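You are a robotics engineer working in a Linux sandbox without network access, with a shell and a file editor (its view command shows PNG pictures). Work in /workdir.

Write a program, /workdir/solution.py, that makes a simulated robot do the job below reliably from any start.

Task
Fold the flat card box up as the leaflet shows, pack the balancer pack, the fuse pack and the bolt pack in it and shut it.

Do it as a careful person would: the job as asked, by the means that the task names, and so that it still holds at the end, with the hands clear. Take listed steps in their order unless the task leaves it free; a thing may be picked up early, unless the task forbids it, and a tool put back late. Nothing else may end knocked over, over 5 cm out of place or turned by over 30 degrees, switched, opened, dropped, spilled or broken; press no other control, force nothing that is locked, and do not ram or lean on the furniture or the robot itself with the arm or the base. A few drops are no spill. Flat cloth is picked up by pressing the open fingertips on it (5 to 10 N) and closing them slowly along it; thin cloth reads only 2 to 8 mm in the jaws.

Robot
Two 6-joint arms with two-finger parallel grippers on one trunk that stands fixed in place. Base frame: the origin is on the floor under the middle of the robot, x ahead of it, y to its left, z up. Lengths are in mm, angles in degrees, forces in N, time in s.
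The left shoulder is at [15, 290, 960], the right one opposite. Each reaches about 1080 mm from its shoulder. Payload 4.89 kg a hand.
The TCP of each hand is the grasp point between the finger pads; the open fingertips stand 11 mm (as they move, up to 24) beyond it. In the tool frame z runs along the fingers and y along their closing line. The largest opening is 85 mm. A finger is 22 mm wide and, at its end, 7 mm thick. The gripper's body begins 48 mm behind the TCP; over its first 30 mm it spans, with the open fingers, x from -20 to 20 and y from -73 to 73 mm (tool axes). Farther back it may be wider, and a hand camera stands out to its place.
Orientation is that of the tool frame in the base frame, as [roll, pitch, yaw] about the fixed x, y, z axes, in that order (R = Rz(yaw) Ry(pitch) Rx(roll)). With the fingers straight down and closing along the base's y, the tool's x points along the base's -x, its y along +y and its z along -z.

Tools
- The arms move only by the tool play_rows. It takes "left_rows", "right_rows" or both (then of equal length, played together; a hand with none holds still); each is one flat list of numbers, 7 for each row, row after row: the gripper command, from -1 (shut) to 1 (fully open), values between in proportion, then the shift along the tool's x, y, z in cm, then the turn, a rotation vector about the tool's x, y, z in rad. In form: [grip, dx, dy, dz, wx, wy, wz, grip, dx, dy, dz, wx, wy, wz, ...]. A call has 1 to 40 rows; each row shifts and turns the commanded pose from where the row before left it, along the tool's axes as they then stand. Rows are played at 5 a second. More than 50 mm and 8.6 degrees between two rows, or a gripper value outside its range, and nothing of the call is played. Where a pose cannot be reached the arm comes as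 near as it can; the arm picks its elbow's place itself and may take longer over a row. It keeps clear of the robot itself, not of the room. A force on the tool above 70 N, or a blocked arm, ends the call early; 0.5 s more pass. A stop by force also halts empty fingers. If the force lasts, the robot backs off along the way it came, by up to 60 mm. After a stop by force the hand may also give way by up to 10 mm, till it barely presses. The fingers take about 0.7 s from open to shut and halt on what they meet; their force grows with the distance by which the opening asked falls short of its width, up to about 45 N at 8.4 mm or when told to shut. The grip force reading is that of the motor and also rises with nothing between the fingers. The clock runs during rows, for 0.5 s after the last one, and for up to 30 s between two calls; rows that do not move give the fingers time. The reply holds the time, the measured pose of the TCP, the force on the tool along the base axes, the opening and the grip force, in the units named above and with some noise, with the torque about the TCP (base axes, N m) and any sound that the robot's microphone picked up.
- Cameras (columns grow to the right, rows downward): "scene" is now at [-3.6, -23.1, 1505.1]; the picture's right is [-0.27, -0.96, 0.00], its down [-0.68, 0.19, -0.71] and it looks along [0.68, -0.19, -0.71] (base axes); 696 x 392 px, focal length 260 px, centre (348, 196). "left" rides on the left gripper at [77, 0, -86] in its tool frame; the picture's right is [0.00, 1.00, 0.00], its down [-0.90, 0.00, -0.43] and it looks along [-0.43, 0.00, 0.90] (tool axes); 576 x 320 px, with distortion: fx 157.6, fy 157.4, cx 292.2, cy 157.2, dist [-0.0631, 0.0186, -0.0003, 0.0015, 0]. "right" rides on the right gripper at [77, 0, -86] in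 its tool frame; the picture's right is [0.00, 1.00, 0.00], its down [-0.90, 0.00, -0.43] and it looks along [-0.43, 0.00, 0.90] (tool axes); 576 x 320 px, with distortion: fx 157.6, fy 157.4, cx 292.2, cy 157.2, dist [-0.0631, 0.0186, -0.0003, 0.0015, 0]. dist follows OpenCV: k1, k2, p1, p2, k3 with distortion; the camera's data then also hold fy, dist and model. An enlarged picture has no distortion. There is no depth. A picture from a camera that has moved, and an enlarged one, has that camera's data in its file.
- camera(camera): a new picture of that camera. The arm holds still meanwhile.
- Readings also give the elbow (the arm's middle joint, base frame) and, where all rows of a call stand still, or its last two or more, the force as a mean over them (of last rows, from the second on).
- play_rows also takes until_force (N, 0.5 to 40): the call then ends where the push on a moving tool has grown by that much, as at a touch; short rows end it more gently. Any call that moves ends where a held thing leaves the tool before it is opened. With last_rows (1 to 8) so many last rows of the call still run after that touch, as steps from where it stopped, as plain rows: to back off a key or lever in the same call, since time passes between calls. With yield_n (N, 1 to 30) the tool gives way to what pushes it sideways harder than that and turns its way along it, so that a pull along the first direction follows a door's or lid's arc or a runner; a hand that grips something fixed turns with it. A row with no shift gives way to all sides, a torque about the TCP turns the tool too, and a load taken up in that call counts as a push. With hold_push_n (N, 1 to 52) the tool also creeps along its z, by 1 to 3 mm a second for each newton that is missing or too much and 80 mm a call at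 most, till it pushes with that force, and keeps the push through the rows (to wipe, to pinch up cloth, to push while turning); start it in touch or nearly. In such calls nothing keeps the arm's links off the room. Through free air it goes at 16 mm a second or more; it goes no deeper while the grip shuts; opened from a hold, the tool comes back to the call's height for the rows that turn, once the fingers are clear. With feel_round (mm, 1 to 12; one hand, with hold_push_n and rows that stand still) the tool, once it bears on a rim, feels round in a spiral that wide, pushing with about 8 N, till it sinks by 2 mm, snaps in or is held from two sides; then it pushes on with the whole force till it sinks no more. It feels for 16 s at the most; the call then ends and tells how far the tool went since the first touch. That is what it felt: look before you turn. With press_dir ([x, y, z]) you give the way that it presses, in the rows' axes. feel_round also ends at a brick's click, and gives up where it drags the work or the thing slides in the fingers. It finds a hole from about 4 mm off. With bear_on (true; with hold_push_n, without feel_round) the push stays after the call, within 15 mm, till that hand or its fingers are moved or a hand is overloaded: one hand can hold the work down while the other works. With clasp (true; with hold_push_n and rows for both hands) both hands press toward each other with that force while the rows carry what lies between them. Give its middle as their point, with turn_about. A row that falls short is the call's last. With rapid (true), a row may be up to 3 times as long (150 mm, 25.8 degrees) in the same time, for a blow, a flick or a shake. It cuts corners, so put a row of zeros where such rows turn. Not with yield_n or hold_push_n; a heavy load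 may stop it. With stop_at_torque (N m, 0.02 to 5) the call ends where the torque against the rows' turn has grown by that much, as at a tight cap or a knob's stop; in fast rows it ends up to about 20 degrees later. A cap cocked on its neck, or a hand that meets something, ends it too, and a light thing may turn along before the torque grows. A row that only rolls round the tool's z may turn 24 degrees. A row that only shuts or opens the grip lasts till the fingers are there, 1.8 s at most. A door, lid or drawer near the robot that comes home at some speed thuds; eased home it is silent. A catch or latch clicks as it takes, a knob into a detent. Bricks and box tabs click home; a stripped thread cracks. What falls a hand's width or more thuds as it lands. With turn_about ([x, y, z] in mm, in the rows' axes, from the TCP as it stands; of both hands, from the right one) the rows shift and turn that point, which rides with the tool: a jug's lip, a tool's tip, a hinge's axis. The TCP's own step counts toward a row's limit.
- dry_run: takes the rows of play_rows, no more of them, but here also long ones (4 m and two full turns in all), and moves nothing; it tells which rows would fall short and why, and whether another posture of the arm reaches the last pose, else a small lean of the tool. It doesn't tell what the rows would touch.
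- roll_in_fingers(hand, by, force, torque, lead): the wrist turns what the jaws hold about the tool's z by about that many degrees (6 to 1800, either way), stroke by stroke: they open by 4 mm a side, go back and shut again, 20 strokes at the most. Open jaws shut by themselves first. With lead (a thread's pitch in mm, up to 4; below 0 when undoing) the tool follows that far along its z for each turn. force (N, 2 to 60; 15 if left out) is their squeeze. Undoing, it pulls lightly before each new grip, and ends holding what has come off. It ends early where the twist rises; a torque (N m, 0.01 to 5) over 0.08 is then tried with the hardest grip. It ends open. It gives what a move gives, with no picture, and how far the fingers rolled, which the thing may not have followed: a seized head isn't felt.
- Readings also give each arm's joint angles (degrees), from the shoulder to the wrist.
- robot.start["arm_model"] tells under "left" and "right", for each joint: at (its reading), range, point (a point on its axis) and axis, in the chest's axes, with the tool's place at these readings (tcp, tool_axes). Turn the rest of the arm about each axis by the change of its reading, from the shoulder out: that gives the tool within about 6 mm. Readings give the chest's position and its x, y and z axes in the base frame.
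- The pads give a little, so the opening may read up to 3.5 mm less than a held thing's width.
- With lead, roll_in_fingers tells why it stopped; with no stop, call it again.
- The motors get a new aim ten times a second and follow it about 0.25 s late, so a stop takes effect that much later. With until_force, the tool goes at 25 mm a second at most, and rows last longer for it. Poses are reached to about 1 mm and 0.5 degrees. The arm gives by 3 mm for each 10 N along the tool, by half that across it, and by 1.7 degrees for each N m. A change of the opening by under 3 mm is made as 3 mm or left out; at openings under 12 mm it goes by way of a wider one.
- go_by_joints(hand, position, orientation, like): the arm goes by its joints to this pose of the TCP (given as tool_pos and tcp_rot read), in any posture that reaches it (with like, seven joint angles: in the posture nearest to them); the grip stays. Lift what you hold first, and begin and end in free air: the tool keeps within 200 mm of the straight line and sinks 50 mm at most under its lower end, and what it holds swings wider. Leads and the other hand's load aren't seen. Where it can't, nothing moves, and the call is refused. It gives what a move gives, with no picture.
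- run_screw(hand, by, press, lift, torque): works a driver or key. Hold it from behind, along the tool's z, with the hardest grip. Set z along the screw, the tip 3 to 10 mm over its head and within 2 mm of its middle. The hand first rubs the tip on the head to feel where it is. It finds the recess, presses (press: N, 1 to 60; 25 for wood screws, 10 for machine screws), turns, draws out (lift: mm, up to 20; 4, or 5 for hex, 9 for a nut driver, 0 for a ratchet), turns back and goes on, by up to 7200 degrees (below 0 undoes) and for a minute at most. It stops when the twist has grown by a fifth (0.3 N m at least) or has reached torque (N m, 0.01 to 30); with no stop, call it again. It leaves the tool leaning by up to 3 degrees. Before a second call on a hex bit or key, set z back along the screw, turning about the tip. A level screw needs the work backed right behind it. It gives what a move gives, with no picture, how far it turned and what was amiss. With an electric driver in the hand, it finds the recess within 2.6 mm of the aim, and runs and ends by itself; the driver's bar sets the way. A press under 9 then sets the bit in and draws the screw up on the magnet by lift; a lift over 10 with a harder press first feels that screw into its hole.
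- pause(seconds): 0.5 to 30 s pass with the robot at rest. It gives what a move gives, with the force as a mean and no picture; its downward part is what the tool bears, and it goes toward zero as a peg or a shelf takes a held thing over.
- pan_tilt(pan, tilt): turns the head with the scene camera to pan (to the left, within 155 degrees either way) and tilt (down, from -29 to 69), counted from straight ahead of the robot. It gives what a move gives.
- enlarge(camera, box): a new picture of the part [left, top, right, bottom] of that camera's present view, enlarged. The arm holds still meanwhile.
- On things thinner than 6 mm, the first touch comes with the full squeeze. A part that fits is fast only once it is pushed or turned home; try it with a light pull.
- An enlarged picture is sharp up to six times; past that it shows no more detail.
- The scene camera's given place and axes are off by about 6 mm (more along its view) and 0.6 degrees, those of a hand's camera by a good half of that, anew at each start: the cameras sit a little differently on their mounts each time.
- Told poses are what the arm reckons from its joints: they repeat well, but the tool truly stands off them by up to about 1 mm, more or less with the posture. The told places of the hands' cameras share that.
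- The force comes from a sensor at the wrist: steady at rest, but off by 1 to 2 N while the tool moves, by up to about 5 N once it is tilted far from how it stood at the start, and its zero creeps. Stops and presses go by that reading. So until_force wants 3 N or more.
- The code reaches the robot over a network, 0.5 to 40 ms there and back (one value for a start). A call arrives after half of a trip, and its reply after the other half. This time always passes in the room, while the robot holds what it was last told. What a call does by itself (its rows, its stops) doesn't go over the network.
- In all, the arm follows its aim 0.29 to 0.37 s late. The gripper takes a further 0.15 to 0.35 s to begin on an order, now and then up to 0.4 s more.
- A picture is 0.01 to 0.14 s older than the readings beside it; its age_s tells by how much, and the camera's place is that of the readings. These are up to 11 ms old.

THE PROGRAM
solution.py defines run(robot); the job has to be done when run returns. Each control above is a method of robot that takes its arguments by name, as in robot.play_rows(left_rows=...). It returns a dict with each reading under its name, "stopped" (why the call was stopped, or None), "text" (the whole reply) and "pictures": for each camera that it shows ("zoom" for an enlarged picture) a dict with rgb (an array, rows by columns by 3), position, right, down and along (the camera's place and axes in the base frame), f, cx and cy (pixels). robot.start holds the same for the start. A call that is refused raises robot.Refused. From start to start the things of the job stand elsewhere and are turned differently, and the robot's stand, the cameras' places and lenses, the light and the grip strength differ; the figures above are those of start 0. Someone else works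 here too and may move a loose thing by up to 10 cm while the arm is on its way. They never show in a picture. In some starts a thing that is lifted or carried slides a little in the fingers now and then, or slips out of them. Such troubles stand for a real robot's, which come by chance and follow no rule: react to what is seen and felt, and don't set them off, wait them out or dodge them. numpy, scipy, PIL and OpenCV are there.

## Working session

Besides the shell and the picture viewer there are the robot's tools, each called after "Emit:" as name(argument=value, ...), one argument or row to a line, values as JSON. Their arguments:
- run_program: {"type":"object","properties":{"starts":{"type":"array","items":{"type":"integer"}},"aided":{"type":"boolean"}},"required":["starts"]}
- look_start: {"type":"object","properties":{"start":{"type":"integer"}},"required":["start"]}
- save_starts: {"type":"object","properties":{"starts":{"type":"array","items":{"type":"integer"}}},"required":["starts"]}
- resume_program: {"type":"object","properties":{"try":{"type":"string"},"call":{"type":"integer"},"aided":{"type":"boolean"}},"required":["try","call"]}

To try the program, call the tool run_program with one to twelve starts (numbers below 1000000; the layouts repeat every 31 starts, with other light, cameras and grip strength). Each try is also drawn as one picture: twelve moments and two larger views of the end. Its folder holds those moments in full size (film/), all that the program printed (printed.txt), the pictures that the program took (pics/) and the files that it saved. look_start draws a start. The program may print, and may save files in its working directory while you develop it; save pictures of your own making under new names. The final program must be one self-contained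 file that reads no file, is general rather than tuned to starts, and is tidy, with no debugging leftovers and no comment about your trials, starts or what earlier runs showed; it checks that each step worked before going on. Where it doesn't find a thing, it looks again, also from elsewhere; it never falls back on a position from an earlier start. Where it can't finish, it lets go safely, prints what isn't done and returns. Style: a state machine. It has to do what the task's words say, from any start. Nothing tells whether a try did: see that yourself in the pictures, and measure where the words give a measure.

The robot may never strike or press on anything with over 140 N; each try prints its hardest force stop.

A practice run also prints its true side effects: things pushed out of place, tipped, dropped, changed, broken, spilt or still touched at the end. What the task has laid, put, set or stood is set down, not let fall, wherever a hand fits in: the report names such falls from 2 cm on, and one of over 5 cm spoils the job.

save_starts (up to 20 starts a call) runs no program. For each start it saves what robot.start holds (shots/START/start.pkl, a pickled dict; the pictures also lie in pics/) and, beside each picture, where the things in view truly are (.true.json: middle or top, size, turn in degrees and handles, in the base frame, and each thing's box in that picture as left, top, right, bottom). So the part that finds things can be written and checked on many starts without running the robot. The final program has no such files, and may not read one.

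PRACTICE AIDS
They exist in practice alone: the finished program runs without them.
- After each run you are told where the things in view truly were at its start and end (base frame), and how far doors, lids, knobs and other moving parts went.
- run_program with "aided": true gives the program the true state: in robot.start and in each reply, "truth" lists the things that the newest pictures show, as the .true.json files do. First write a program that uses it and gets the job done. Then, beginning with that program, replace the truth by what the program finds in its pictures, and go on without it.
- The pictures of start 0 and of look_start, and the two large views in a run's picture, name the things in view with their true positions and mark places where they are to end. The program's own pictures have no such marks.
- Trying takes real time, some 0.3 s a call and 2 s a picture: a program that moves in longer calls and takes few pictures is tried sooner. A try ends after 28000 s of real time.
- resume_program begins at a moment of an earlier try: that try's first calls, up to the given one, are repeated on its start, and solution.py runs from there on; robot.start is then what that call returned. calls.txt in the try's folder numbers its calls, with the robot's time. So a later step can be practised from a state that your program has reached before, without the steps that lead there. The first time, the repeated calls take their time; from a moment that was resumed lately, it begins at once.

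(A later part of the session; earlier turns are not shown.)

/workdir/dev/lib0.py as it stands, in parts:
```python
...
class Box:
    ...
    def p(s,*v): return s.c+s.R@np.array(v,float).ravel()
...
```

```bash
cd /workdir && for i in 14 15 16 17; do echo "## e$i"; cat dev/e$i.py; done; cat mont.py ortho.py pr.sh; ls runs; ls shots/0 shots/0/pics
```

```text
## e14
def run(robot):
    b=Bot(robot); b.T['flat card box']={'centre':(697,-200,741)}
    B=truebox(b); b.g['left']=0
    def look():
        zs(b,B.p(0,80,70),170); print('    a,l,f,w,w,e,e',[b.T[k]['now'] for k in ('back wall','lid','lid flap','right lid wing','left lid wing','right back ear','left back ear') if k in b.T],b.T['flat card box']['centre'],b.T['flat card box']['tilt'])
    def lid(a,l,r=32,gap=0,ln=52):
        s,c=sc(a+l); S,C=sc(a); R,_=paddle(Y,-1,Y*0,ln); n=A(0,s,-c); cs=corners(0)@R.T
        p=A(0,74.2+55*C+r*c,1.5+55*S+r*s)+n*(1.5+gap)
        q=p-R[:,2]*24; q=q-n*((q+cs-p)@n).min()
        return (B.p(q),B.R@R,0)
    b.move(right=[(B.p(0,300,170),None),lid(0,17,160),lid(0,17,110),lid(0,40,90),lid(0,42,32)],step=15,say='in'); look()
    for a0,a1 in ((0,30),(30,60),(60,88)):
        b.move(right=[lid(a,45) for a in np.linspace(a0,a1,8)],step=20,still=1,say='raise'); look()
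    b.move(right=[lid(88,l,r) for l,r in np.linspace((45,32),(62,45),4)],step=20,still=1,say='close'); look()
    p,R=b.cmd['left']
    b.move(left=[(p,R,30)],right=[(None,None)],still=4)
    b.move(left=[(p-R[:,2]*120,R,30)],right=[(None,None)],step=20); look()
    for a0,a1 in ((62,72),(72,82),(82,90),(90,100)):
        b.move(right=[lid(89,a,45) for a in np.linspace(a0,a1,6)],step=20,still=1,say='close'); look()
    b.move(right=[(None,None)],still=25)
    up(b,'right',100); look()
## e15
def run(robot):
    b=Bot(robot); b.T['flat card box']={'centre':(697,-200,741)}; b.g['left']=0
    b.move(left=[(b.cmd['left'][0]+A(-27,0,0),None)],step=10,still=2)
    B=truebox(b)
    b.move(right=[(B.p(0,200,150),B.R@lean(0))])
    ear(b,B,'right',-1,1,lean(0),164); ear(b,B,'right',1,1,lean(0),164)
    b.move(right=[(B.p(100,200,150),B.R@lean(0))]); B=truebox(b)
    def look():
        zs(b,B.p(0,80,70),170); print('    a,l,f,w,w,e,e',[b.T[k]['now'] for k in ('back wall','lid','lid flap','right lid wing','left lid wing','right back ear','left back ear') if k in b.T],b.T['flat card box']['centre'],b.T['flat card box']['tilt'])
    R=frame([-.78,-.35,-.5],[1,0,0])
    def lid(a,l,r,x=76,gap=0): return touch(B,'lid',dict(back=a,lid=l),r,x,R,gap)
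    p=lid(0,0,70,gap=6)[0]
    b.move(right=[(p+B.d(35,30,110),B.R@R,0),(p+B.d(30,0,0),None),(p,None)],step=20,still=1,say='in'); look()
    for a0,a1 in ((0,30),(30,60),(60,88)):
        b.move(right=[lid(a,min(a/3,8),70-a/3) for a in np.linspace(a0,a1,8)],step=20,still=1,say='raise'); look()
    for a0,a1 in ((8,35),(35,62)):
        b.move(right=[lid(88,l,42,np.interp(l,[8,35],[76,0])) for l in np.linspace(a0,a1,8)],step=20,still=1,say='close'); look()
    p,Q=b.cmd['left']
    b.move(left=[(p,Q,30)],right=[(None,None)],still=4)
    b.move(left=[(p-Q[:,2]*120,Q,30)],right=[(None,None)],step=20); look()
    for a0,a1 in ((62,72),(72,82),(82,90),(90,100)):
        b.move(right=[lid(89,a,42,0) for a in np.linspace(a0,a1,6)],step=20,still=1,say='close'); look()
    b.move(right=[(None,None)],still=25)
    up(b,'right',100); look()
## e16
def run(robot):
    b=Bot(robot); b.T['flat card box']={'centre':(697,-200,741)}
    release(b,'left',70); B=truebox(b)
    bear(b,B,'left',(0,10),lean(-30,0,90),0,30)
    R=frame([-.78,-.35,-.5],[1,0,0])
    def lid(a,l,r,x=76,gap=0): return touch(B,'lid',dict(back=a,lid=l),r,x,R,gap)
    p=lid(0,0,70,gap=6)[0]
    b.move(right=[(p+B.d(35,30,110),B.R@R,0),(p+B.d(30,0,0),None),(p,None)],step=20,still=1,say='in')
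    b.move(right=[lid(a,min(a/3,8),70) for a in np.linspace(0,91,20)],step=20,still=20,say='raise')
    b.move(right=[lid(a,0,70) for a in np.linspace(90,40,8)]+[(B.p(120,260,120),None)],step=20)
    release(b,'left',90); B=truebox(b)
    def look():
        zs(b,B.p(0,20,70),150); print('    a,l,f,w,w,e,e',[b.T[k]['now'] for k in ('back wall','lid','lid flap','right lid wing','left lid wing','right back ear','left back ear') if k in b.T],b.T['flat card box']['centre'],b.T['flat card box']['tilt'])
    R=B.R@lean(-50); o=R@low(R)
    b.move(left=[(B.p(0,-71,100)-o,R,0),(B.p(0,-71,66)-o,R),(B.p(0,-71,58)-o,R)],step=25)
    b.move(left=[(None,None)]*3,hold_push_n=35,bear_on=True,press_dir=[float(v) for v in R.T@A(0,0,-1)],say='bear'); b.sync('left')
    def top(a,l,ln,g,gap=0,r=82): return touch(B,'lid',dict(back=a,lid=l),r,0,lean(ln),gap,g,1)
    def ln(l): return np.degrees(np.arccos((2.5+82*sc(l)[0])/85))
    b.move(right=[top(45,0,72,0,25),top(45,0,72,0)],step=25)
    b.move(right=[top(a,(a-45)/5,72-(a-45)/4,0) for a in np.linspace(45,89,10)],step=20,say='up'); look()
    b.move(right=[top(89,l,np.interp(l,[9,60],[61,ln(60)]),np.interp(l,[9,35],[0,85])) for l in np.linspace(9,60,14)],step=20,still=2,say='over'); look()
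    b.sync('left'); p=b.cmd['left'][0]
    b.move(left=[(p+A(0,0,22),None),(p+A(0,0,22)+B.d(0,-70,10),None)],right=[(None,None)],step=15,still=2); b.sync('left'); look()
## e17
def run(robot):
    b=Bot(robot); b.T['flat card box']={'centre':(697,-150,741)}
    B=truebox(b)
    def look():
        zs(b,B.p(0,0,60),130); print('    a,l,f,w,w,e,e',[b.T[k]['now'] for k in ('back wall','lid','lid flap','right lid wing','left lid wing','right back ear','left back ear') if k in b.T],b.T['flat card box']['centre'],b.T['flat card box']['tilt'])
    def top(l):
        e=90-l; s,c=sc(e); ln=e+np.degrees(np.arcsin((1.5+14.5*c-1.0*s)/85)); R=lean(ln)
        return (B.p(A(0,75.2,42)-R@A(0,-42.5,11)),B.R@R,85)
    def tip(y,z,ln):
        R,c=paddle(-Y,1,Y*0,ln); return (B.p(A(0,y,z)-R@c),B.R@R,0)
    b.move(left=[tip(-125,85,5)],right=[top(66)],step=20,still=1); look()
    b.move(left=[tip(-100,80,5),tip(-85,68,5),tip(-76,62,5)],right=[top(66)],step=4,still=1,say='bend'); look()
    b.move(left=[tip(-60,61,5)],right=[top(66)],step=3,still=1,say='tuck'); look()
    b.move(left=[(None,None)],right=[top(l) for l in (73,75,77)],step=3,still=1,say='tuck'); look()
    b.move(left=[tip(-90,64,5),tip(-130,110,20)],right=[(None,None)],step=10); look()
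    b.move(right=[top(l) for l in np.linspace(77,94,8)],step=20,still=25,say='shut'); look()
    b.move(right=[(b.cmd['right'][0]+B.d(0,6,10),None),(b.cmd['right'][0]+B.d(0,40,150),None)],step=20); look()
    for i in range(2): b.r.pause(seconds=20); look()
import sys,glob,os
from PIL import Image, ImageDraw
# mont.py RUN cols [scale] [first last]
d=sorted(glob.glob(f'/workdir/runs/{sys.argv[1]}*'))[-1] if sys.argv[1]!='-' else sorted(glob.glob('/workdir/runs/*'))[-1]
cols=int(sys.argv[2]); W=int(sys.argv[3]) if len(sys.argv)>3 else 576
fs=[f for f in sorted(glob.glob(d+'/pics/*.png')) if not os.path.basename(f).startswith('000')]
if len(sys.argv)>4: fs=eval('fs['+sys.argv[4]+']') if ':' in sys.argv[4] else [fs[int(i)] for i in sys.argv[4].split(',')]
H=int(W*0.56); o=Image.new('RGB',(W*cols,H*((len(fs)+cols-1)//cols)))
for k,f in enumerate(fs):
    im=Image.open(f).convert('RGB').resize((W,H),Image.LANCZOS); ImageDraw.Draw(im).text((3,3),os.path.basename(f)[:-4],fill=(255,0,0)); o.paste(im,((k%cols)*W,(k//cols)*H))
o.save('/workdir/v/m.png'); print(d,len(fs))
import numpy as np, cv2, pickle, json
from PIL import Image
def loadpic(p):
    d=json.load(open(p.replace('.png','.json'))); d['rgb']=np.array(Image.open(p).convert('RGB')); return d
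def project(pic,P):
    d=np.asarray(P,float)-pic['position']
    z=d@np.array(pic['along']); x=d@np.array(pic['right'])/z; y=d@np.array(pic['down'])/z
    if pic.get('dist') is not None:
        k1,k2,p1,p2,k3=pic['dist']; r=x*x+y*y; g=1+k1*r+k2*r*r+k3*r**3
        x,y=x*g+2*p1*x*y+p2*(r+2*x*x), y*g+p1*(r+2*y*y)+2*p2*x*y
    return np.stack([pic['cx']+pic['f']*x,pic['cy']+pic.get('fy',pic['f'])*y],-1)
def ortho(pic,x0,x1,y0,y1,s,z=740):
    X,Y=np.meshgrid(np.arange(x1,x0,-s),np.arange(y1,y0,-s),indexing='ij')
    uv=project(pic,np.stack([X,Y,X*0+z],-1)).astype(np.float32)-0.5
    return cv2.remap(pic['rgb'],uv[...,0],uv[...,1],cv2.INTER_LINEAR)
if __name__=='__main__':
    t=[]
    for s in range(20):
        st=pickle.load(open(f'shots/{s}/start.pkl','rb'))
        o=ortho(st['pictures']['scene'],450,1300,-1000,400,3).copy()
        for x in range(500,1300,100): cv2.line(o,(0,(1300-x)//3),(8,(1300-x)//3),(255,255,0)); cv2.putText(o,str(x),(10,(1300-x)//3+3),0,0.3,(0,0,0))
        for y in range(-900,400,100): cv2.line(o,((400-y)//3,276),((400-y)//3,284),(255,255,0)); cv2.putText(o,str(y//100),((400-y)//3-5,272),0,0.3,(255,255,0))
        cv2.putText(o,str(s),(60,20),0,0.6,(255,0,0))
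        t.append(o)
    Image.fromarray(np.vstack([np.hstack(t[i*4:i*4+4]) for i in range(5)])).save('v/ortho.png')
#!/bin/bash
cd /workdir; cat $(ls -d runs/*|tail -1)/printed.txt | grep -v 'STOP stopped in row.*changed by as much' | cut -c1-${1:-260}
002_start0
003_start9
004_start9
005_start9
006_start9
007_start9
008_start9
009_start9
010_start9
011_start9
012_start9
013_start9
014_start9
015_start9
016_start9
017_start9
018_start9
019_start9
020_start9
021_start9
022_start9
023_start9
024_start9
025_start9
026_start9
027_start9
028_start9
029_start9
030_start9
031_start9
032_start9
033_start9
034_start9
shots/0:
pics
start.pkl

shots/0/pics:
000_left.json
000_left.png
000_left.true.json
000_right.json
000_right.png
000_right.true.json
000_scene.json
000_scene.png
000_scene.true.json
```

View /workdir/v/ortho.png

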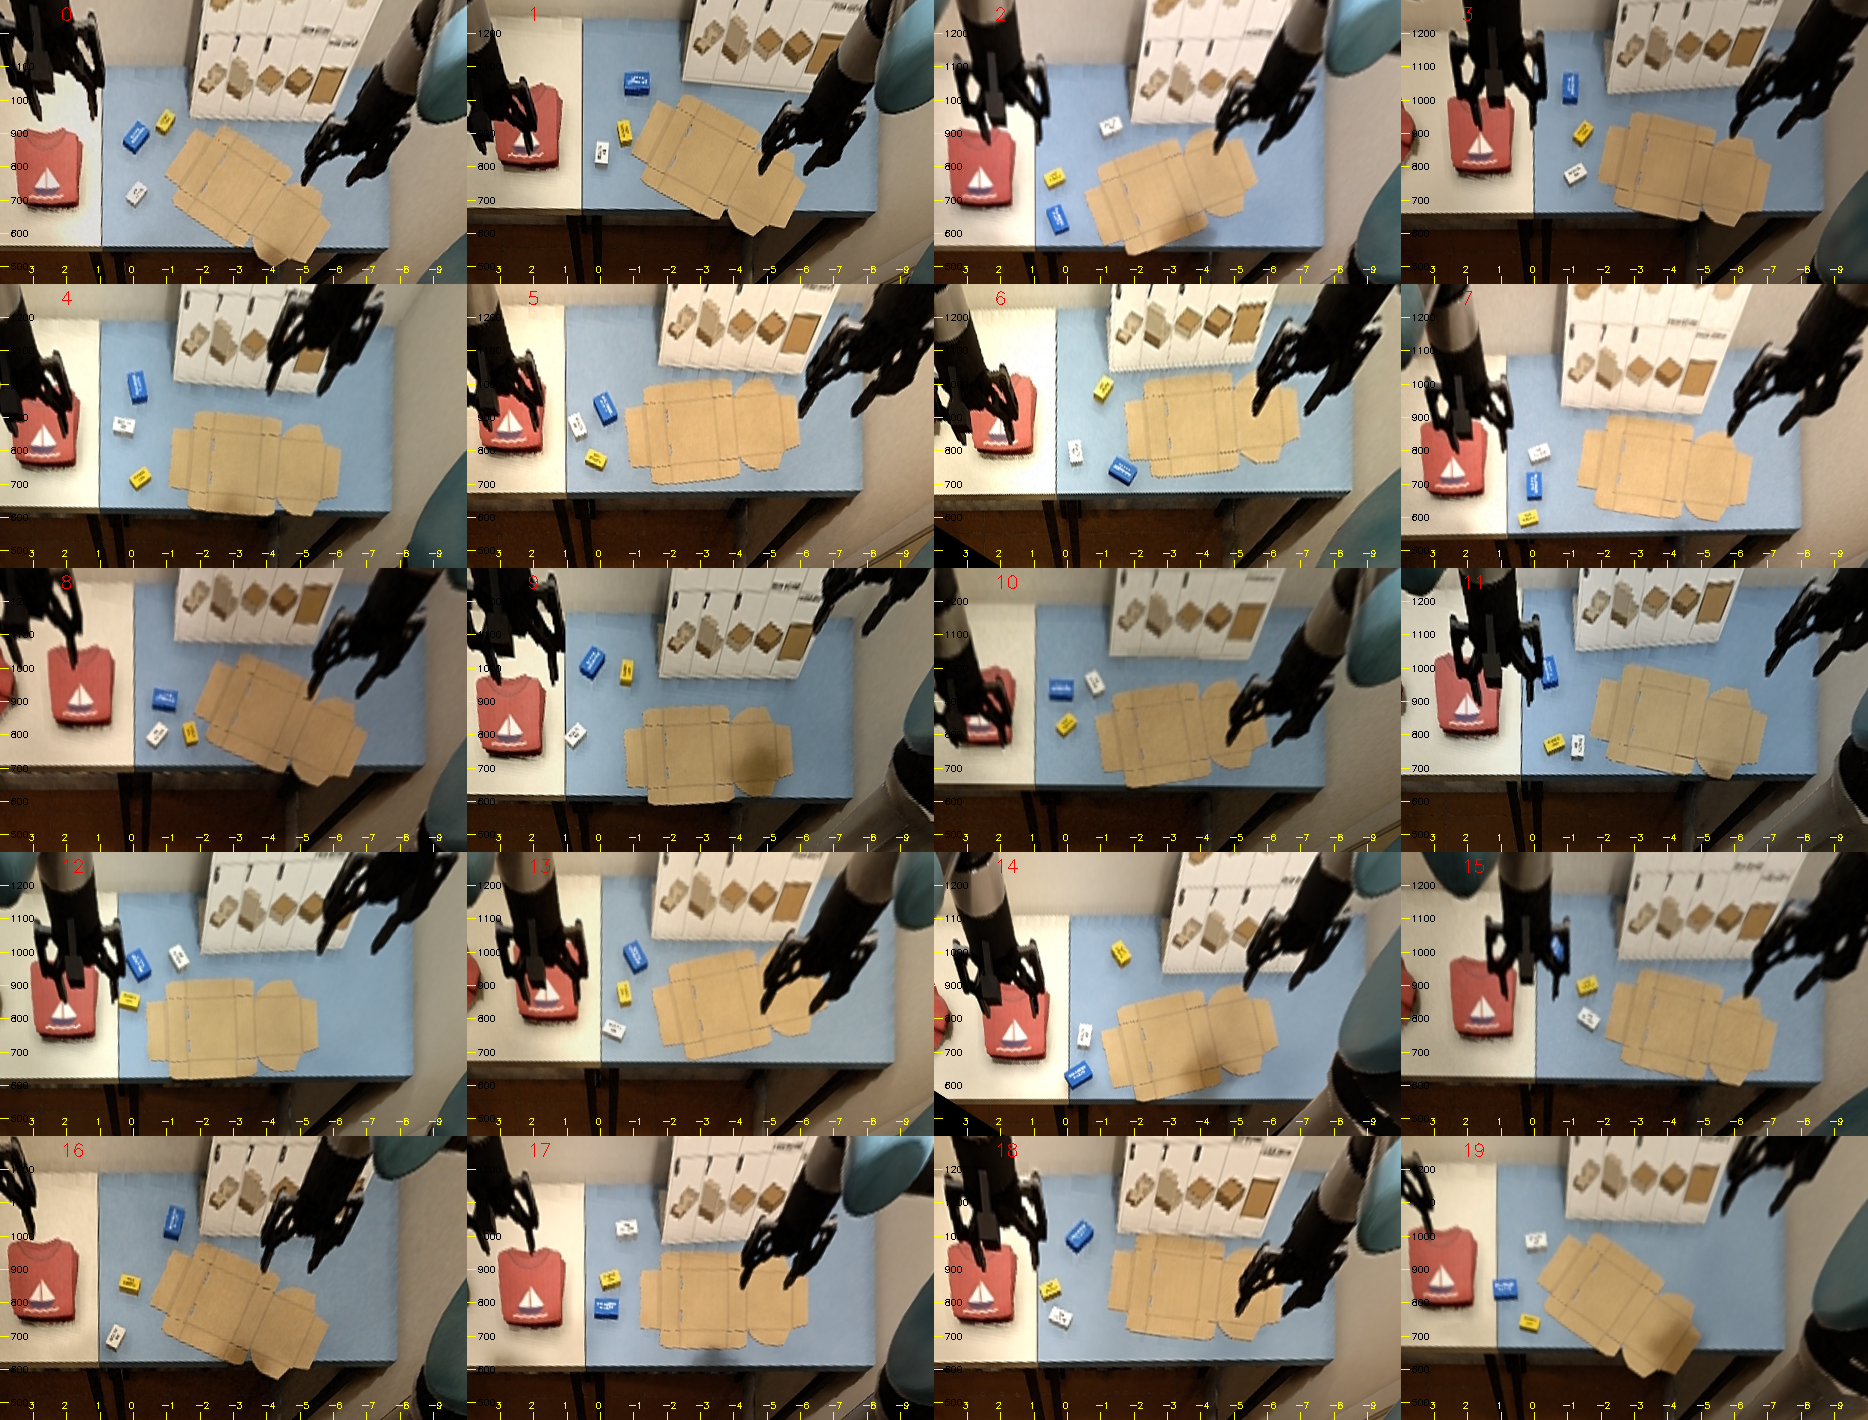

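View /workdir/start0/pics/000_scene.png

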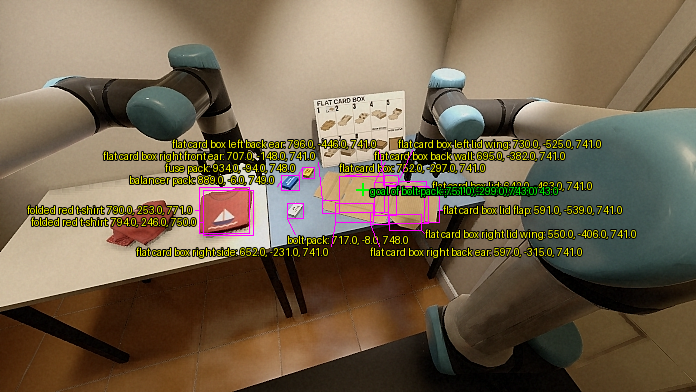

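```bash
cd /workdir && ls runs/002_start0/pics runs/002_start0; cat shots/0/pics/000_scene.true.json | head -c 3500; echo; cat runs/034_start9/calls.txt | tail -5
```

```text
runs/002_start0:
calls.txt
film
film.png
pics
printed.txt
solution.py

runs/002_start0/pics:
000_left.json
000_left.png
000_right.json
000_right.png
000_scene.json
000_scene.png
001_zoom.json
001_zoom.png
002_zoom.json
002_zoom.png
003_zoom.json
003_zoom.png
004_zoom.json
004_zoom.png
005_zoom.json
005_zoom.png
006_zoom.json
006_zoom.png
007_zoom.json
007_zoom.png
{"time_s": 0.0, "things": [{"name": "flat card box", "centre": [752.0, -297.0, 741.0], "size": [183.0, 148.0, 3.0], "yaw": 147.0, "tilt": 0, "foot_top_z": [740.0, 743.0], "box": [339, 176, 384, 212]}, {"name": "balancer pack", "centre": [889.0, -6.0, 749.0], "size": [72.0, 46.0, 18.0], "yaw": 141.0, "tilt": 0, "foot_top_z": [740.0, 758.0], "box": [281, 175, 299, 190]}, {"name": "flat card box inside", "top": [751.0, -299.0, 743.0], "size": [156.0, 111.0], "yaw": 147.0}, {"name": "fuse pack", "centre": [934.0, -94.0, 748.0], "size": [56.0, 34.0, 17.0], "yaw": -33.0, "tilt": 0, "foot_top_z": [740.0, 757.0], "box": [302, 167, 314, 178]}, {"name": "bolt pack", "centre": [717.0, -8.0, 748.0], "size": [60.0, 36.0, 17.0], "yaw": 142.0, "tilt": 0, "foot_top_z": [740.0, 757.0], "box": [287, 203, 303, 218]}, {"name": "flat card box right lid wing", "centre": [550.0, -406.0, 741.0], "handles": [[528.0, -407.0, 741.0]], "moves": "turns", "axis": [0.55, 0.83, 0.0], "pivot": [570.0, -415.0, 741.0], "now": 0.0, "shut_open": [90.0, 0.0], "box": [389, 214, 421, 230]}, {"name": "flat card box right back ear", "centre": [597.0, -315.0, 741.0], "handles": [[588.0, -336.0, 741.0]], "moves": "turns", "axis": [-0.83, 0.55, 0.0], "pivot": [613.0, -290.0, 741.0],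 "now": 0.0, "shut_open": [90.0, 0.0], "box": [370, 212, 388, 224]}, {"name": "flat card box lid", "centre": [642.0, -463.0, 741.0], "moves": "turns", "axis": [-0.83, 0.55, 0.0], "pivot": [680.0, -405.0, 741.0], "now": -0.0, "shut_open": [90.0, 0.0], "box": [388, 186, 428, 223]}, {"name": "flat card box lid flap", "centre": [591.0, -539.0, 741.0], "handles": [[583.0, -553.0, 741.0]], "moves": "turns", "axis": [-0.83, 0.55, 0.0], "pivot": [604.0, -520.0, 741.0], "now": 0.0, "shut_open": [90.0, 0.0], "box": [424, 193, 439, 222]}, {"name": "flat card box back wall", "centre": [695.0, -382.0, 741.0], "moves": "turns", "axis": [-0.83, 0.55, 0.0], "pivot": [711.0, -359.0, 741.0], "now": -0.0, "shut_open": [90.0, 0.0], "box": [374, 182, 396, 215]}, {"name": "flat card box right side", "centre": [652.0, -231.0, 741.0], "moves": "turns", "axis": [0.55, 0.83, 0.0], "pivot": [675.0, -247.0, 741.0], "now": 0.0, "shut_open": [90.0, 0.0], "box": [335, 203, 373, 222]}, {"name": "flat card box left lid wing", "centre": [730.0, -525.0, 741.0], "handles": [[738.0, -546.0, 741.0]], "moves": "turns", "axis": [-0.55, -0.83, 0.0], "pivot": [715.0, -511.0, 741.0], "now": 0.0, "shut_open": [90.0, 0.0], "box": [398, 181, 426, 192]}, {"name": "flat card box left back ear", "centre": [796.0, -446.0, 741.0], "handles": [[774.0, -459.0, 741.0]], "moves": "turns", "axis": [-0.83, 0.55, 0.0], "pivot": [812.0, -422.0, 741.0], "now": 0.0, "shut_open": [90.0, 0.0], "box": [383, 175, 398, 185]}, {"name": "flat card box right front ear", "centre": [707.0, -148.0, 741.0], "handles": [[724.0, -132.0, 741.0]], "moves": "turns", "axis": [0.83, -0.55, 0.0], "pivot": [691.0, -172.0, 741.0], "now": -0.0, "shut_open": [90.0, 0.0], "box": [322, 200, 339, 213]}, {"name": "folded red t-shirt", "centre": [790.0, 253.0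, 771.0], "size": [189.0, 229.0, 21.0], "yaw": -89.0, "tilt": 0, "foot_top_z": [758.0, 783.0], "box": [199, 187, 249, 233]}, {"name": "folded red t-shirt", "centre": [794.0, 246.0, 750.0], "size": [189.0, 229.0, 21.0], "yaw": -91.0, "tilt": 0, "foot_top_z": [738.0, 762.0], "box": [203, 190, 253, 235]}]}
230 422.0 s enlarge
231 442.5 s pause
232 442.5 s enlarge
233 463.1 s pause
234 463.1 s enlarge
```

```bash
cd /workdir && python3 mont.py 002 3 600 0:6
```

```text
/workdir/runs/002_start0 6
```

View /workdir/v/m.png

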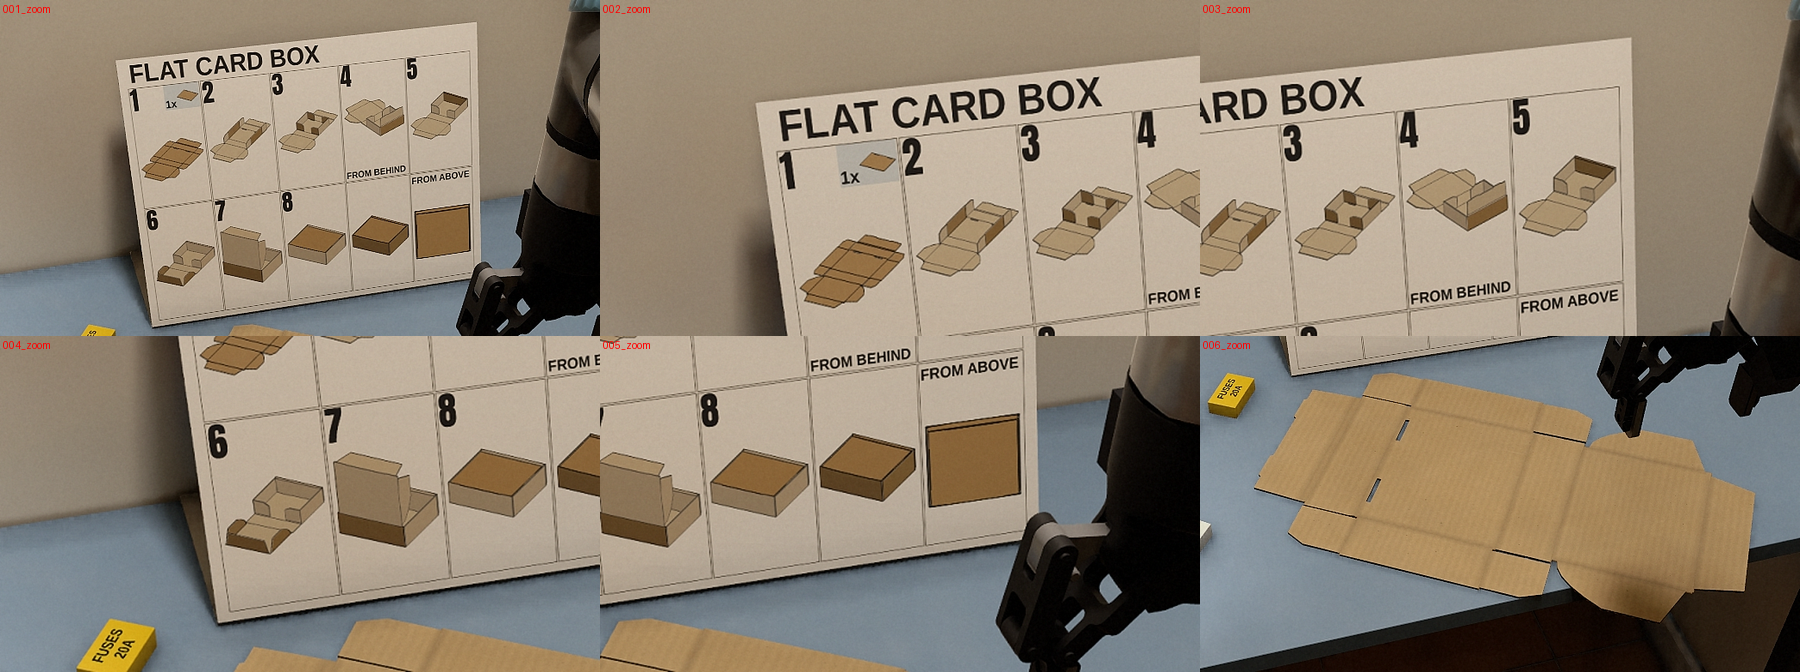

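```bash
cd /workdir && for r in 015 023 024 031 034; do ls runs/${r}_start9/pics/*.png | tail -4 | tr '\n' ' '; echo; done; cat runs/034_start9/pics/$(ls runs/034_start9/pics | grep json | tail -1); echo; python3 - <<'E'
import pickle,json,glob
from PIL import Image
fs=[sorted(glob.glob(f'runs/{r}_start9/pics/*zoom.png'))[i] for r,i in (('015',-1),('024',1),('024',-1),('031',1),('031',-1),('034',-1))]
o=Image.new('RGB',(696*2,392*3))
for k,f in enumerate(fs): im=Image.open(f); print(f,im.size); o.paste(im,((k%2)*696,(k//2)*392))
o.save('v/m.png')
S=set()
for s in range(20):
    T=json.load(open(f'shots/{s}/pics/000_scene.true.json'))['things']
    st=pickle.load(open(f'shots/{s}/start.pkl','rb')); p=st['pictures']['scene']
    S|={(t['name'],tuple(t['size']),t.get('foot_top_z',[0])[0]) for t in T if 'size' in t and 'shirt' not in t['name']}
    print(s,p['position'],p['f'],p['rgb'].shape,st['head pan, tilt'],st['left_tool_pos'],st['right_tool_pos'],st['pictures']['left']['f'],st['pictures']['left']['rgb'].shape)
print(S); print(st.keys()); print({k:v for k,v in st['pictures']['left'].items() if k!='rgb'}); print(st['arm_model']['right'])
E
```

```text
runs/015_start9/pics/065_zoom.png runs/015_start9/pics/072_zoom.png runs/015_start9/pics/077_zoom.png runs/015_start9/pics/084_zoom.png 
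runs/023_start9/pics/145_zoom.png runs/023_start9/pics/147_zoom.png runs/023_start9/pics/149_zoom.png runs/023_start9/pics/151_zoom.png 
runs/024_start9/pics/187_zoom.png runs/024_start9/pics/194_zoom.png runs/024_start9/pics/196_zoom.png runs/024_start9/pics/199_zoom.png 
runs/031_start9/pics/236_zoom.png runs/031_start9/pics/241_zoom.png runs/031_start9/pics/244_zoom.png runs/031_start9/pics/246_zoom.png 
runs/034_start9/pics/278_zoom.png runs/034_start9/pics/280_zoom.png runs/034_start9/pics/283_zoom.png runs/034_start9/pics/285_zoom.png 
{"position": [0.2, -12.7, 1507.9], "right": [-0.1454, -0.9894, 0.0], "down": [-0.6748, 0.0992, -0.7313], "along": [0.7235, -0.1064, -0.682], "f": 1487.0, "cx": 348.0, "cy": 109.8, "age_s": 0.116}
runs/015_start9/pics/084_zoom.png (696, 392)
runs/024_start9/pics/154_zoom.png (696, 392)
runs/024_start9/pics/199_zoom.png (696, 392)
runs/031_start9/pics/228_zoom.png (696, 392)
runs/031_start9/pics/246_zoom.png (696, 392)
runs/034_start9/pics/285_zoom.png (696, 392)
0 [  -3.6  -23.1 1505.1] 259.9 (392, 696, 3) [-15.7, 44.9] [550.5, 108.5, 1079.4] [511.8, -397.0, 1005.3] 157.6 (320, 576, 3)
1 [ 2.0000e-01 -8.3000e+00  1.5069e+03] 324.6 (392, 696, 3) [-5.5, 43.7] [590.2, 183.3, 977.0] [547.3, -380.6, 983.8] 157.6 (320, 576, 3)
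2 [-8.0000e-01 -1.2100e+01  1.5059e+03] 258.5 (392, 696, 3) [-8.1, 44.3] [551.7, 98.1, 1040.5] [590.0, -357.6, 991.2] 157.6 (320, 576, 3)
3 [-4.0000e-01 -2.2700e+01  1.5106e+03] 283.2 (392, 696, 3) [-14.9, 41.2] [559.2, 39.8, 1060.1] [571.2, -434.1, 1035.1] 157.6 (320, 576, 3)
4 [  -4.5  -23.7 1503.9] 289.8 (392, 696, 3) [-16.2, 45.7] [535.6, 166.3, 1022.3] [590.0, -303.1, 1048.1] 157.6 (320, 576, 3)
5 [-5.0000e-01 -1.7400e+01  1.5082e+03] 299.4 (392, 696, 3) [-11.5, 42.8] [596.0, 169.4, 985.0] [528.9, -403.8, 1063.8] 157.6 (320, 576, 3)
6 [  -6.9  -49.9 1522.2] 250.9 (392, 696, 3) [-32.3, 33.9] [540.2, 149.3, 1021.2] [546.7, -393.8, 1059.3] 157.6 (320, 576, 3)
7 [  -3.3  -14.8 1502.4] 299.4 (392, 696, 3) [-10.1, 46.7] [549.0, 114.9, 1005.2] [518.7, -394.2, 1052.3] 157.6 (320, 576, 3)
8 [-4.0000e-01 -2.1900e+01  1.5104e+03] 257.7 (392, 696, 3) [-14.3, 41.4] [598.2, 143.3, 1070.3] [598.0, -391.0, 1027.0] 157.6 (320, 576, 3)
9 [ 2.0000e-01 -1.2700e+01  1.5079e+03] 277.7 (392, 696, 3) [-8.4, 43.0] [547.9, 117.4, 1080.6] [674.5, -444.7, 1059.1] 157.6 (320, 576, 3)
10 [ 1.010e+01 -8.000e-01  1.531e+03] 242.0 (392, 696, 3) [-0.5, 28.6] [532.6, 174.4, 1010.5] [539.8, -368.2, 1011.3] 157.6 (320, 576, 3)
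11 [ 1.00e-01 -1.93e+01  1.51e+03] 293.0 (392, 696, 3) [-12.7, 41.7] [557.9, 53.2, 1035.2] [628.7, -496.1, 1020.4] 157.6 (320, 576, 3)
12 [-1.0000e-01 -1.8400e+01  1.5091e+03] 314.6 (392, 696, 3) [-12.1, 42.2] [554.3, 82.6, 1017.0] [569.3, -367.6, 1077.4] 157.6 (320, 576, 3)
13 [  -2.4  -24.6 1507.9] 315.1 (392, 696, 3) [-16.4, 43.0] [553.8, 84.2, 1015.1] [524.6, -362.9, 1028.6] 157.6 (320, 576, 3)
14 [  -9.   -49.4 1517. ] 285.6 (392, 696, 3) [-32.6, 37.2] [552.3, 95.2, 1002.6] [622.8, -425.3, 988.4] 157.6 (320, 576, 3)
15 [  -3.3  -29.9 1509.4] 260.6 (392, 696, 3) [-19.9, 42.0] [560.6, 1.9, 1018.5] [507.5, -426.1, 1077.3] 157.6 (320, 576, 3)
16 [  -2.   -19.5 1506.1] 276.7 (392, 696, 3) [-13.0, 44.2] [637.4, 224.8, 1020.7] [607.5, -316.0, 990.5] 157.6 (320, 576, 3)
17 [   1.6  -13.8 1510.8] 275.6 (392, 696, 3) [-8.9, 41.1] [679.2, 189.8, 980.2] [609.1, -350.1, 975.7] 157.6 (320, 576, 3)
18 [ 1.1000e+00 -1.3000e+01  1.5096e+03] 234.2 (392, 696, 3) [-8.5, 41.9] [550.9, 104.3, 1048.7] [516.9, -385.3, 995.2] 157.6 (320, 576, 3)
19 [-1.5000e+00 -1.8300e+01  1.5068e+03] 278.9 (392, 696, 3) [-12.2, 43.7] [704.2, 249.1, 976.1] [672.2, -419.7, 1041.8] 157.6 (320, 576, 3)
{('fuse pack', (56.0, 34.0, 17.0), 740.0), ('flat card box inside', (156.0, 111.0), 0), ('bolt pack', (60.0, 36.0, 17.0), 740.0), ('flat card box', (183.0, 148.0, 3.0), 740.0), ('balancer pack', (72.0, 46.0, 18.0), 740.0)}
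dict_keys(['stopped', 'text', 'time_s', 'left_tool_pos', 'left_tcp_rot', 'left_ft_force', 'left_wrist_torque', 'left_gripper_width', 'left_gripper_force', 'left_joint angles', 'left_elbow', 'right_tool_pos', 'right_tcp_rot', 'right_ft_force', 'right_wrist_torque', 'right_gripper_width', 'right_gripper_force', 'right_joint angles', 'right_elbow', 'chest position', 'chest axes', 'head pan, tilt', 'pictures', 'arm_model'])
{'position': array([ 627.4,  248.5, 1062.5]), 'right': array([1.e-03, 1.e+00, 9.e-04]), 'down': array([ 0.9031, -0.0013,  0.4294]), 'along': array([ 4.294e-01,  4.000e-04, -9.031e-01]), 'f': 157.6, 'cx': 292.2, 'cy': 157.2, 'fy': 157.4, 'dist': array([-0.0631,  0.0186, -0.0003,  0.0015,  0.    ]), 'model': 'radial', 'age_s': 0.026}
{'at': [-12.58, 15.7, 0.0, 86.84, 102.47, 90.06, -12.61], 'range': [[-170.0, 170.0], [-95.0, 112.0], [0.0, 0.0], [2.0, 164.0], [-66.0, 273.0], [-170.0, 170.0], [-175.0, 175.0]], 'point': [[60.0, -420.0, 0.0], [90.1, -285.3, 0.0], [90.1, -285.3, 0.0], [173.7, -438.2, 409.1], [547.2, -521.5, 324.0], [574.9, -397.6, 324.0], [672.3, -419.4, 223.9]], 'axis': [[0.0, 0.0, 1.0], [0.2178, 0.976, 0.0], [0.0, 0.0, 0.0], [0.2178, 0.976, 0.0], [-0.2178, -0.976, 0.0], [-0.976, 0.2178, 0.0012], [-0.0014, -0.0008, -1.0]], 'slides': [False, False, False, False, False, False, False], 'tcp': [672.1, -419.6, 81.9], 'tool_axes': [[-1.0, -0.0005, 0.0014], [-0.0005, 1.0, -0.0008], [-0.0014, -0.0008, -1.0]]}
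```

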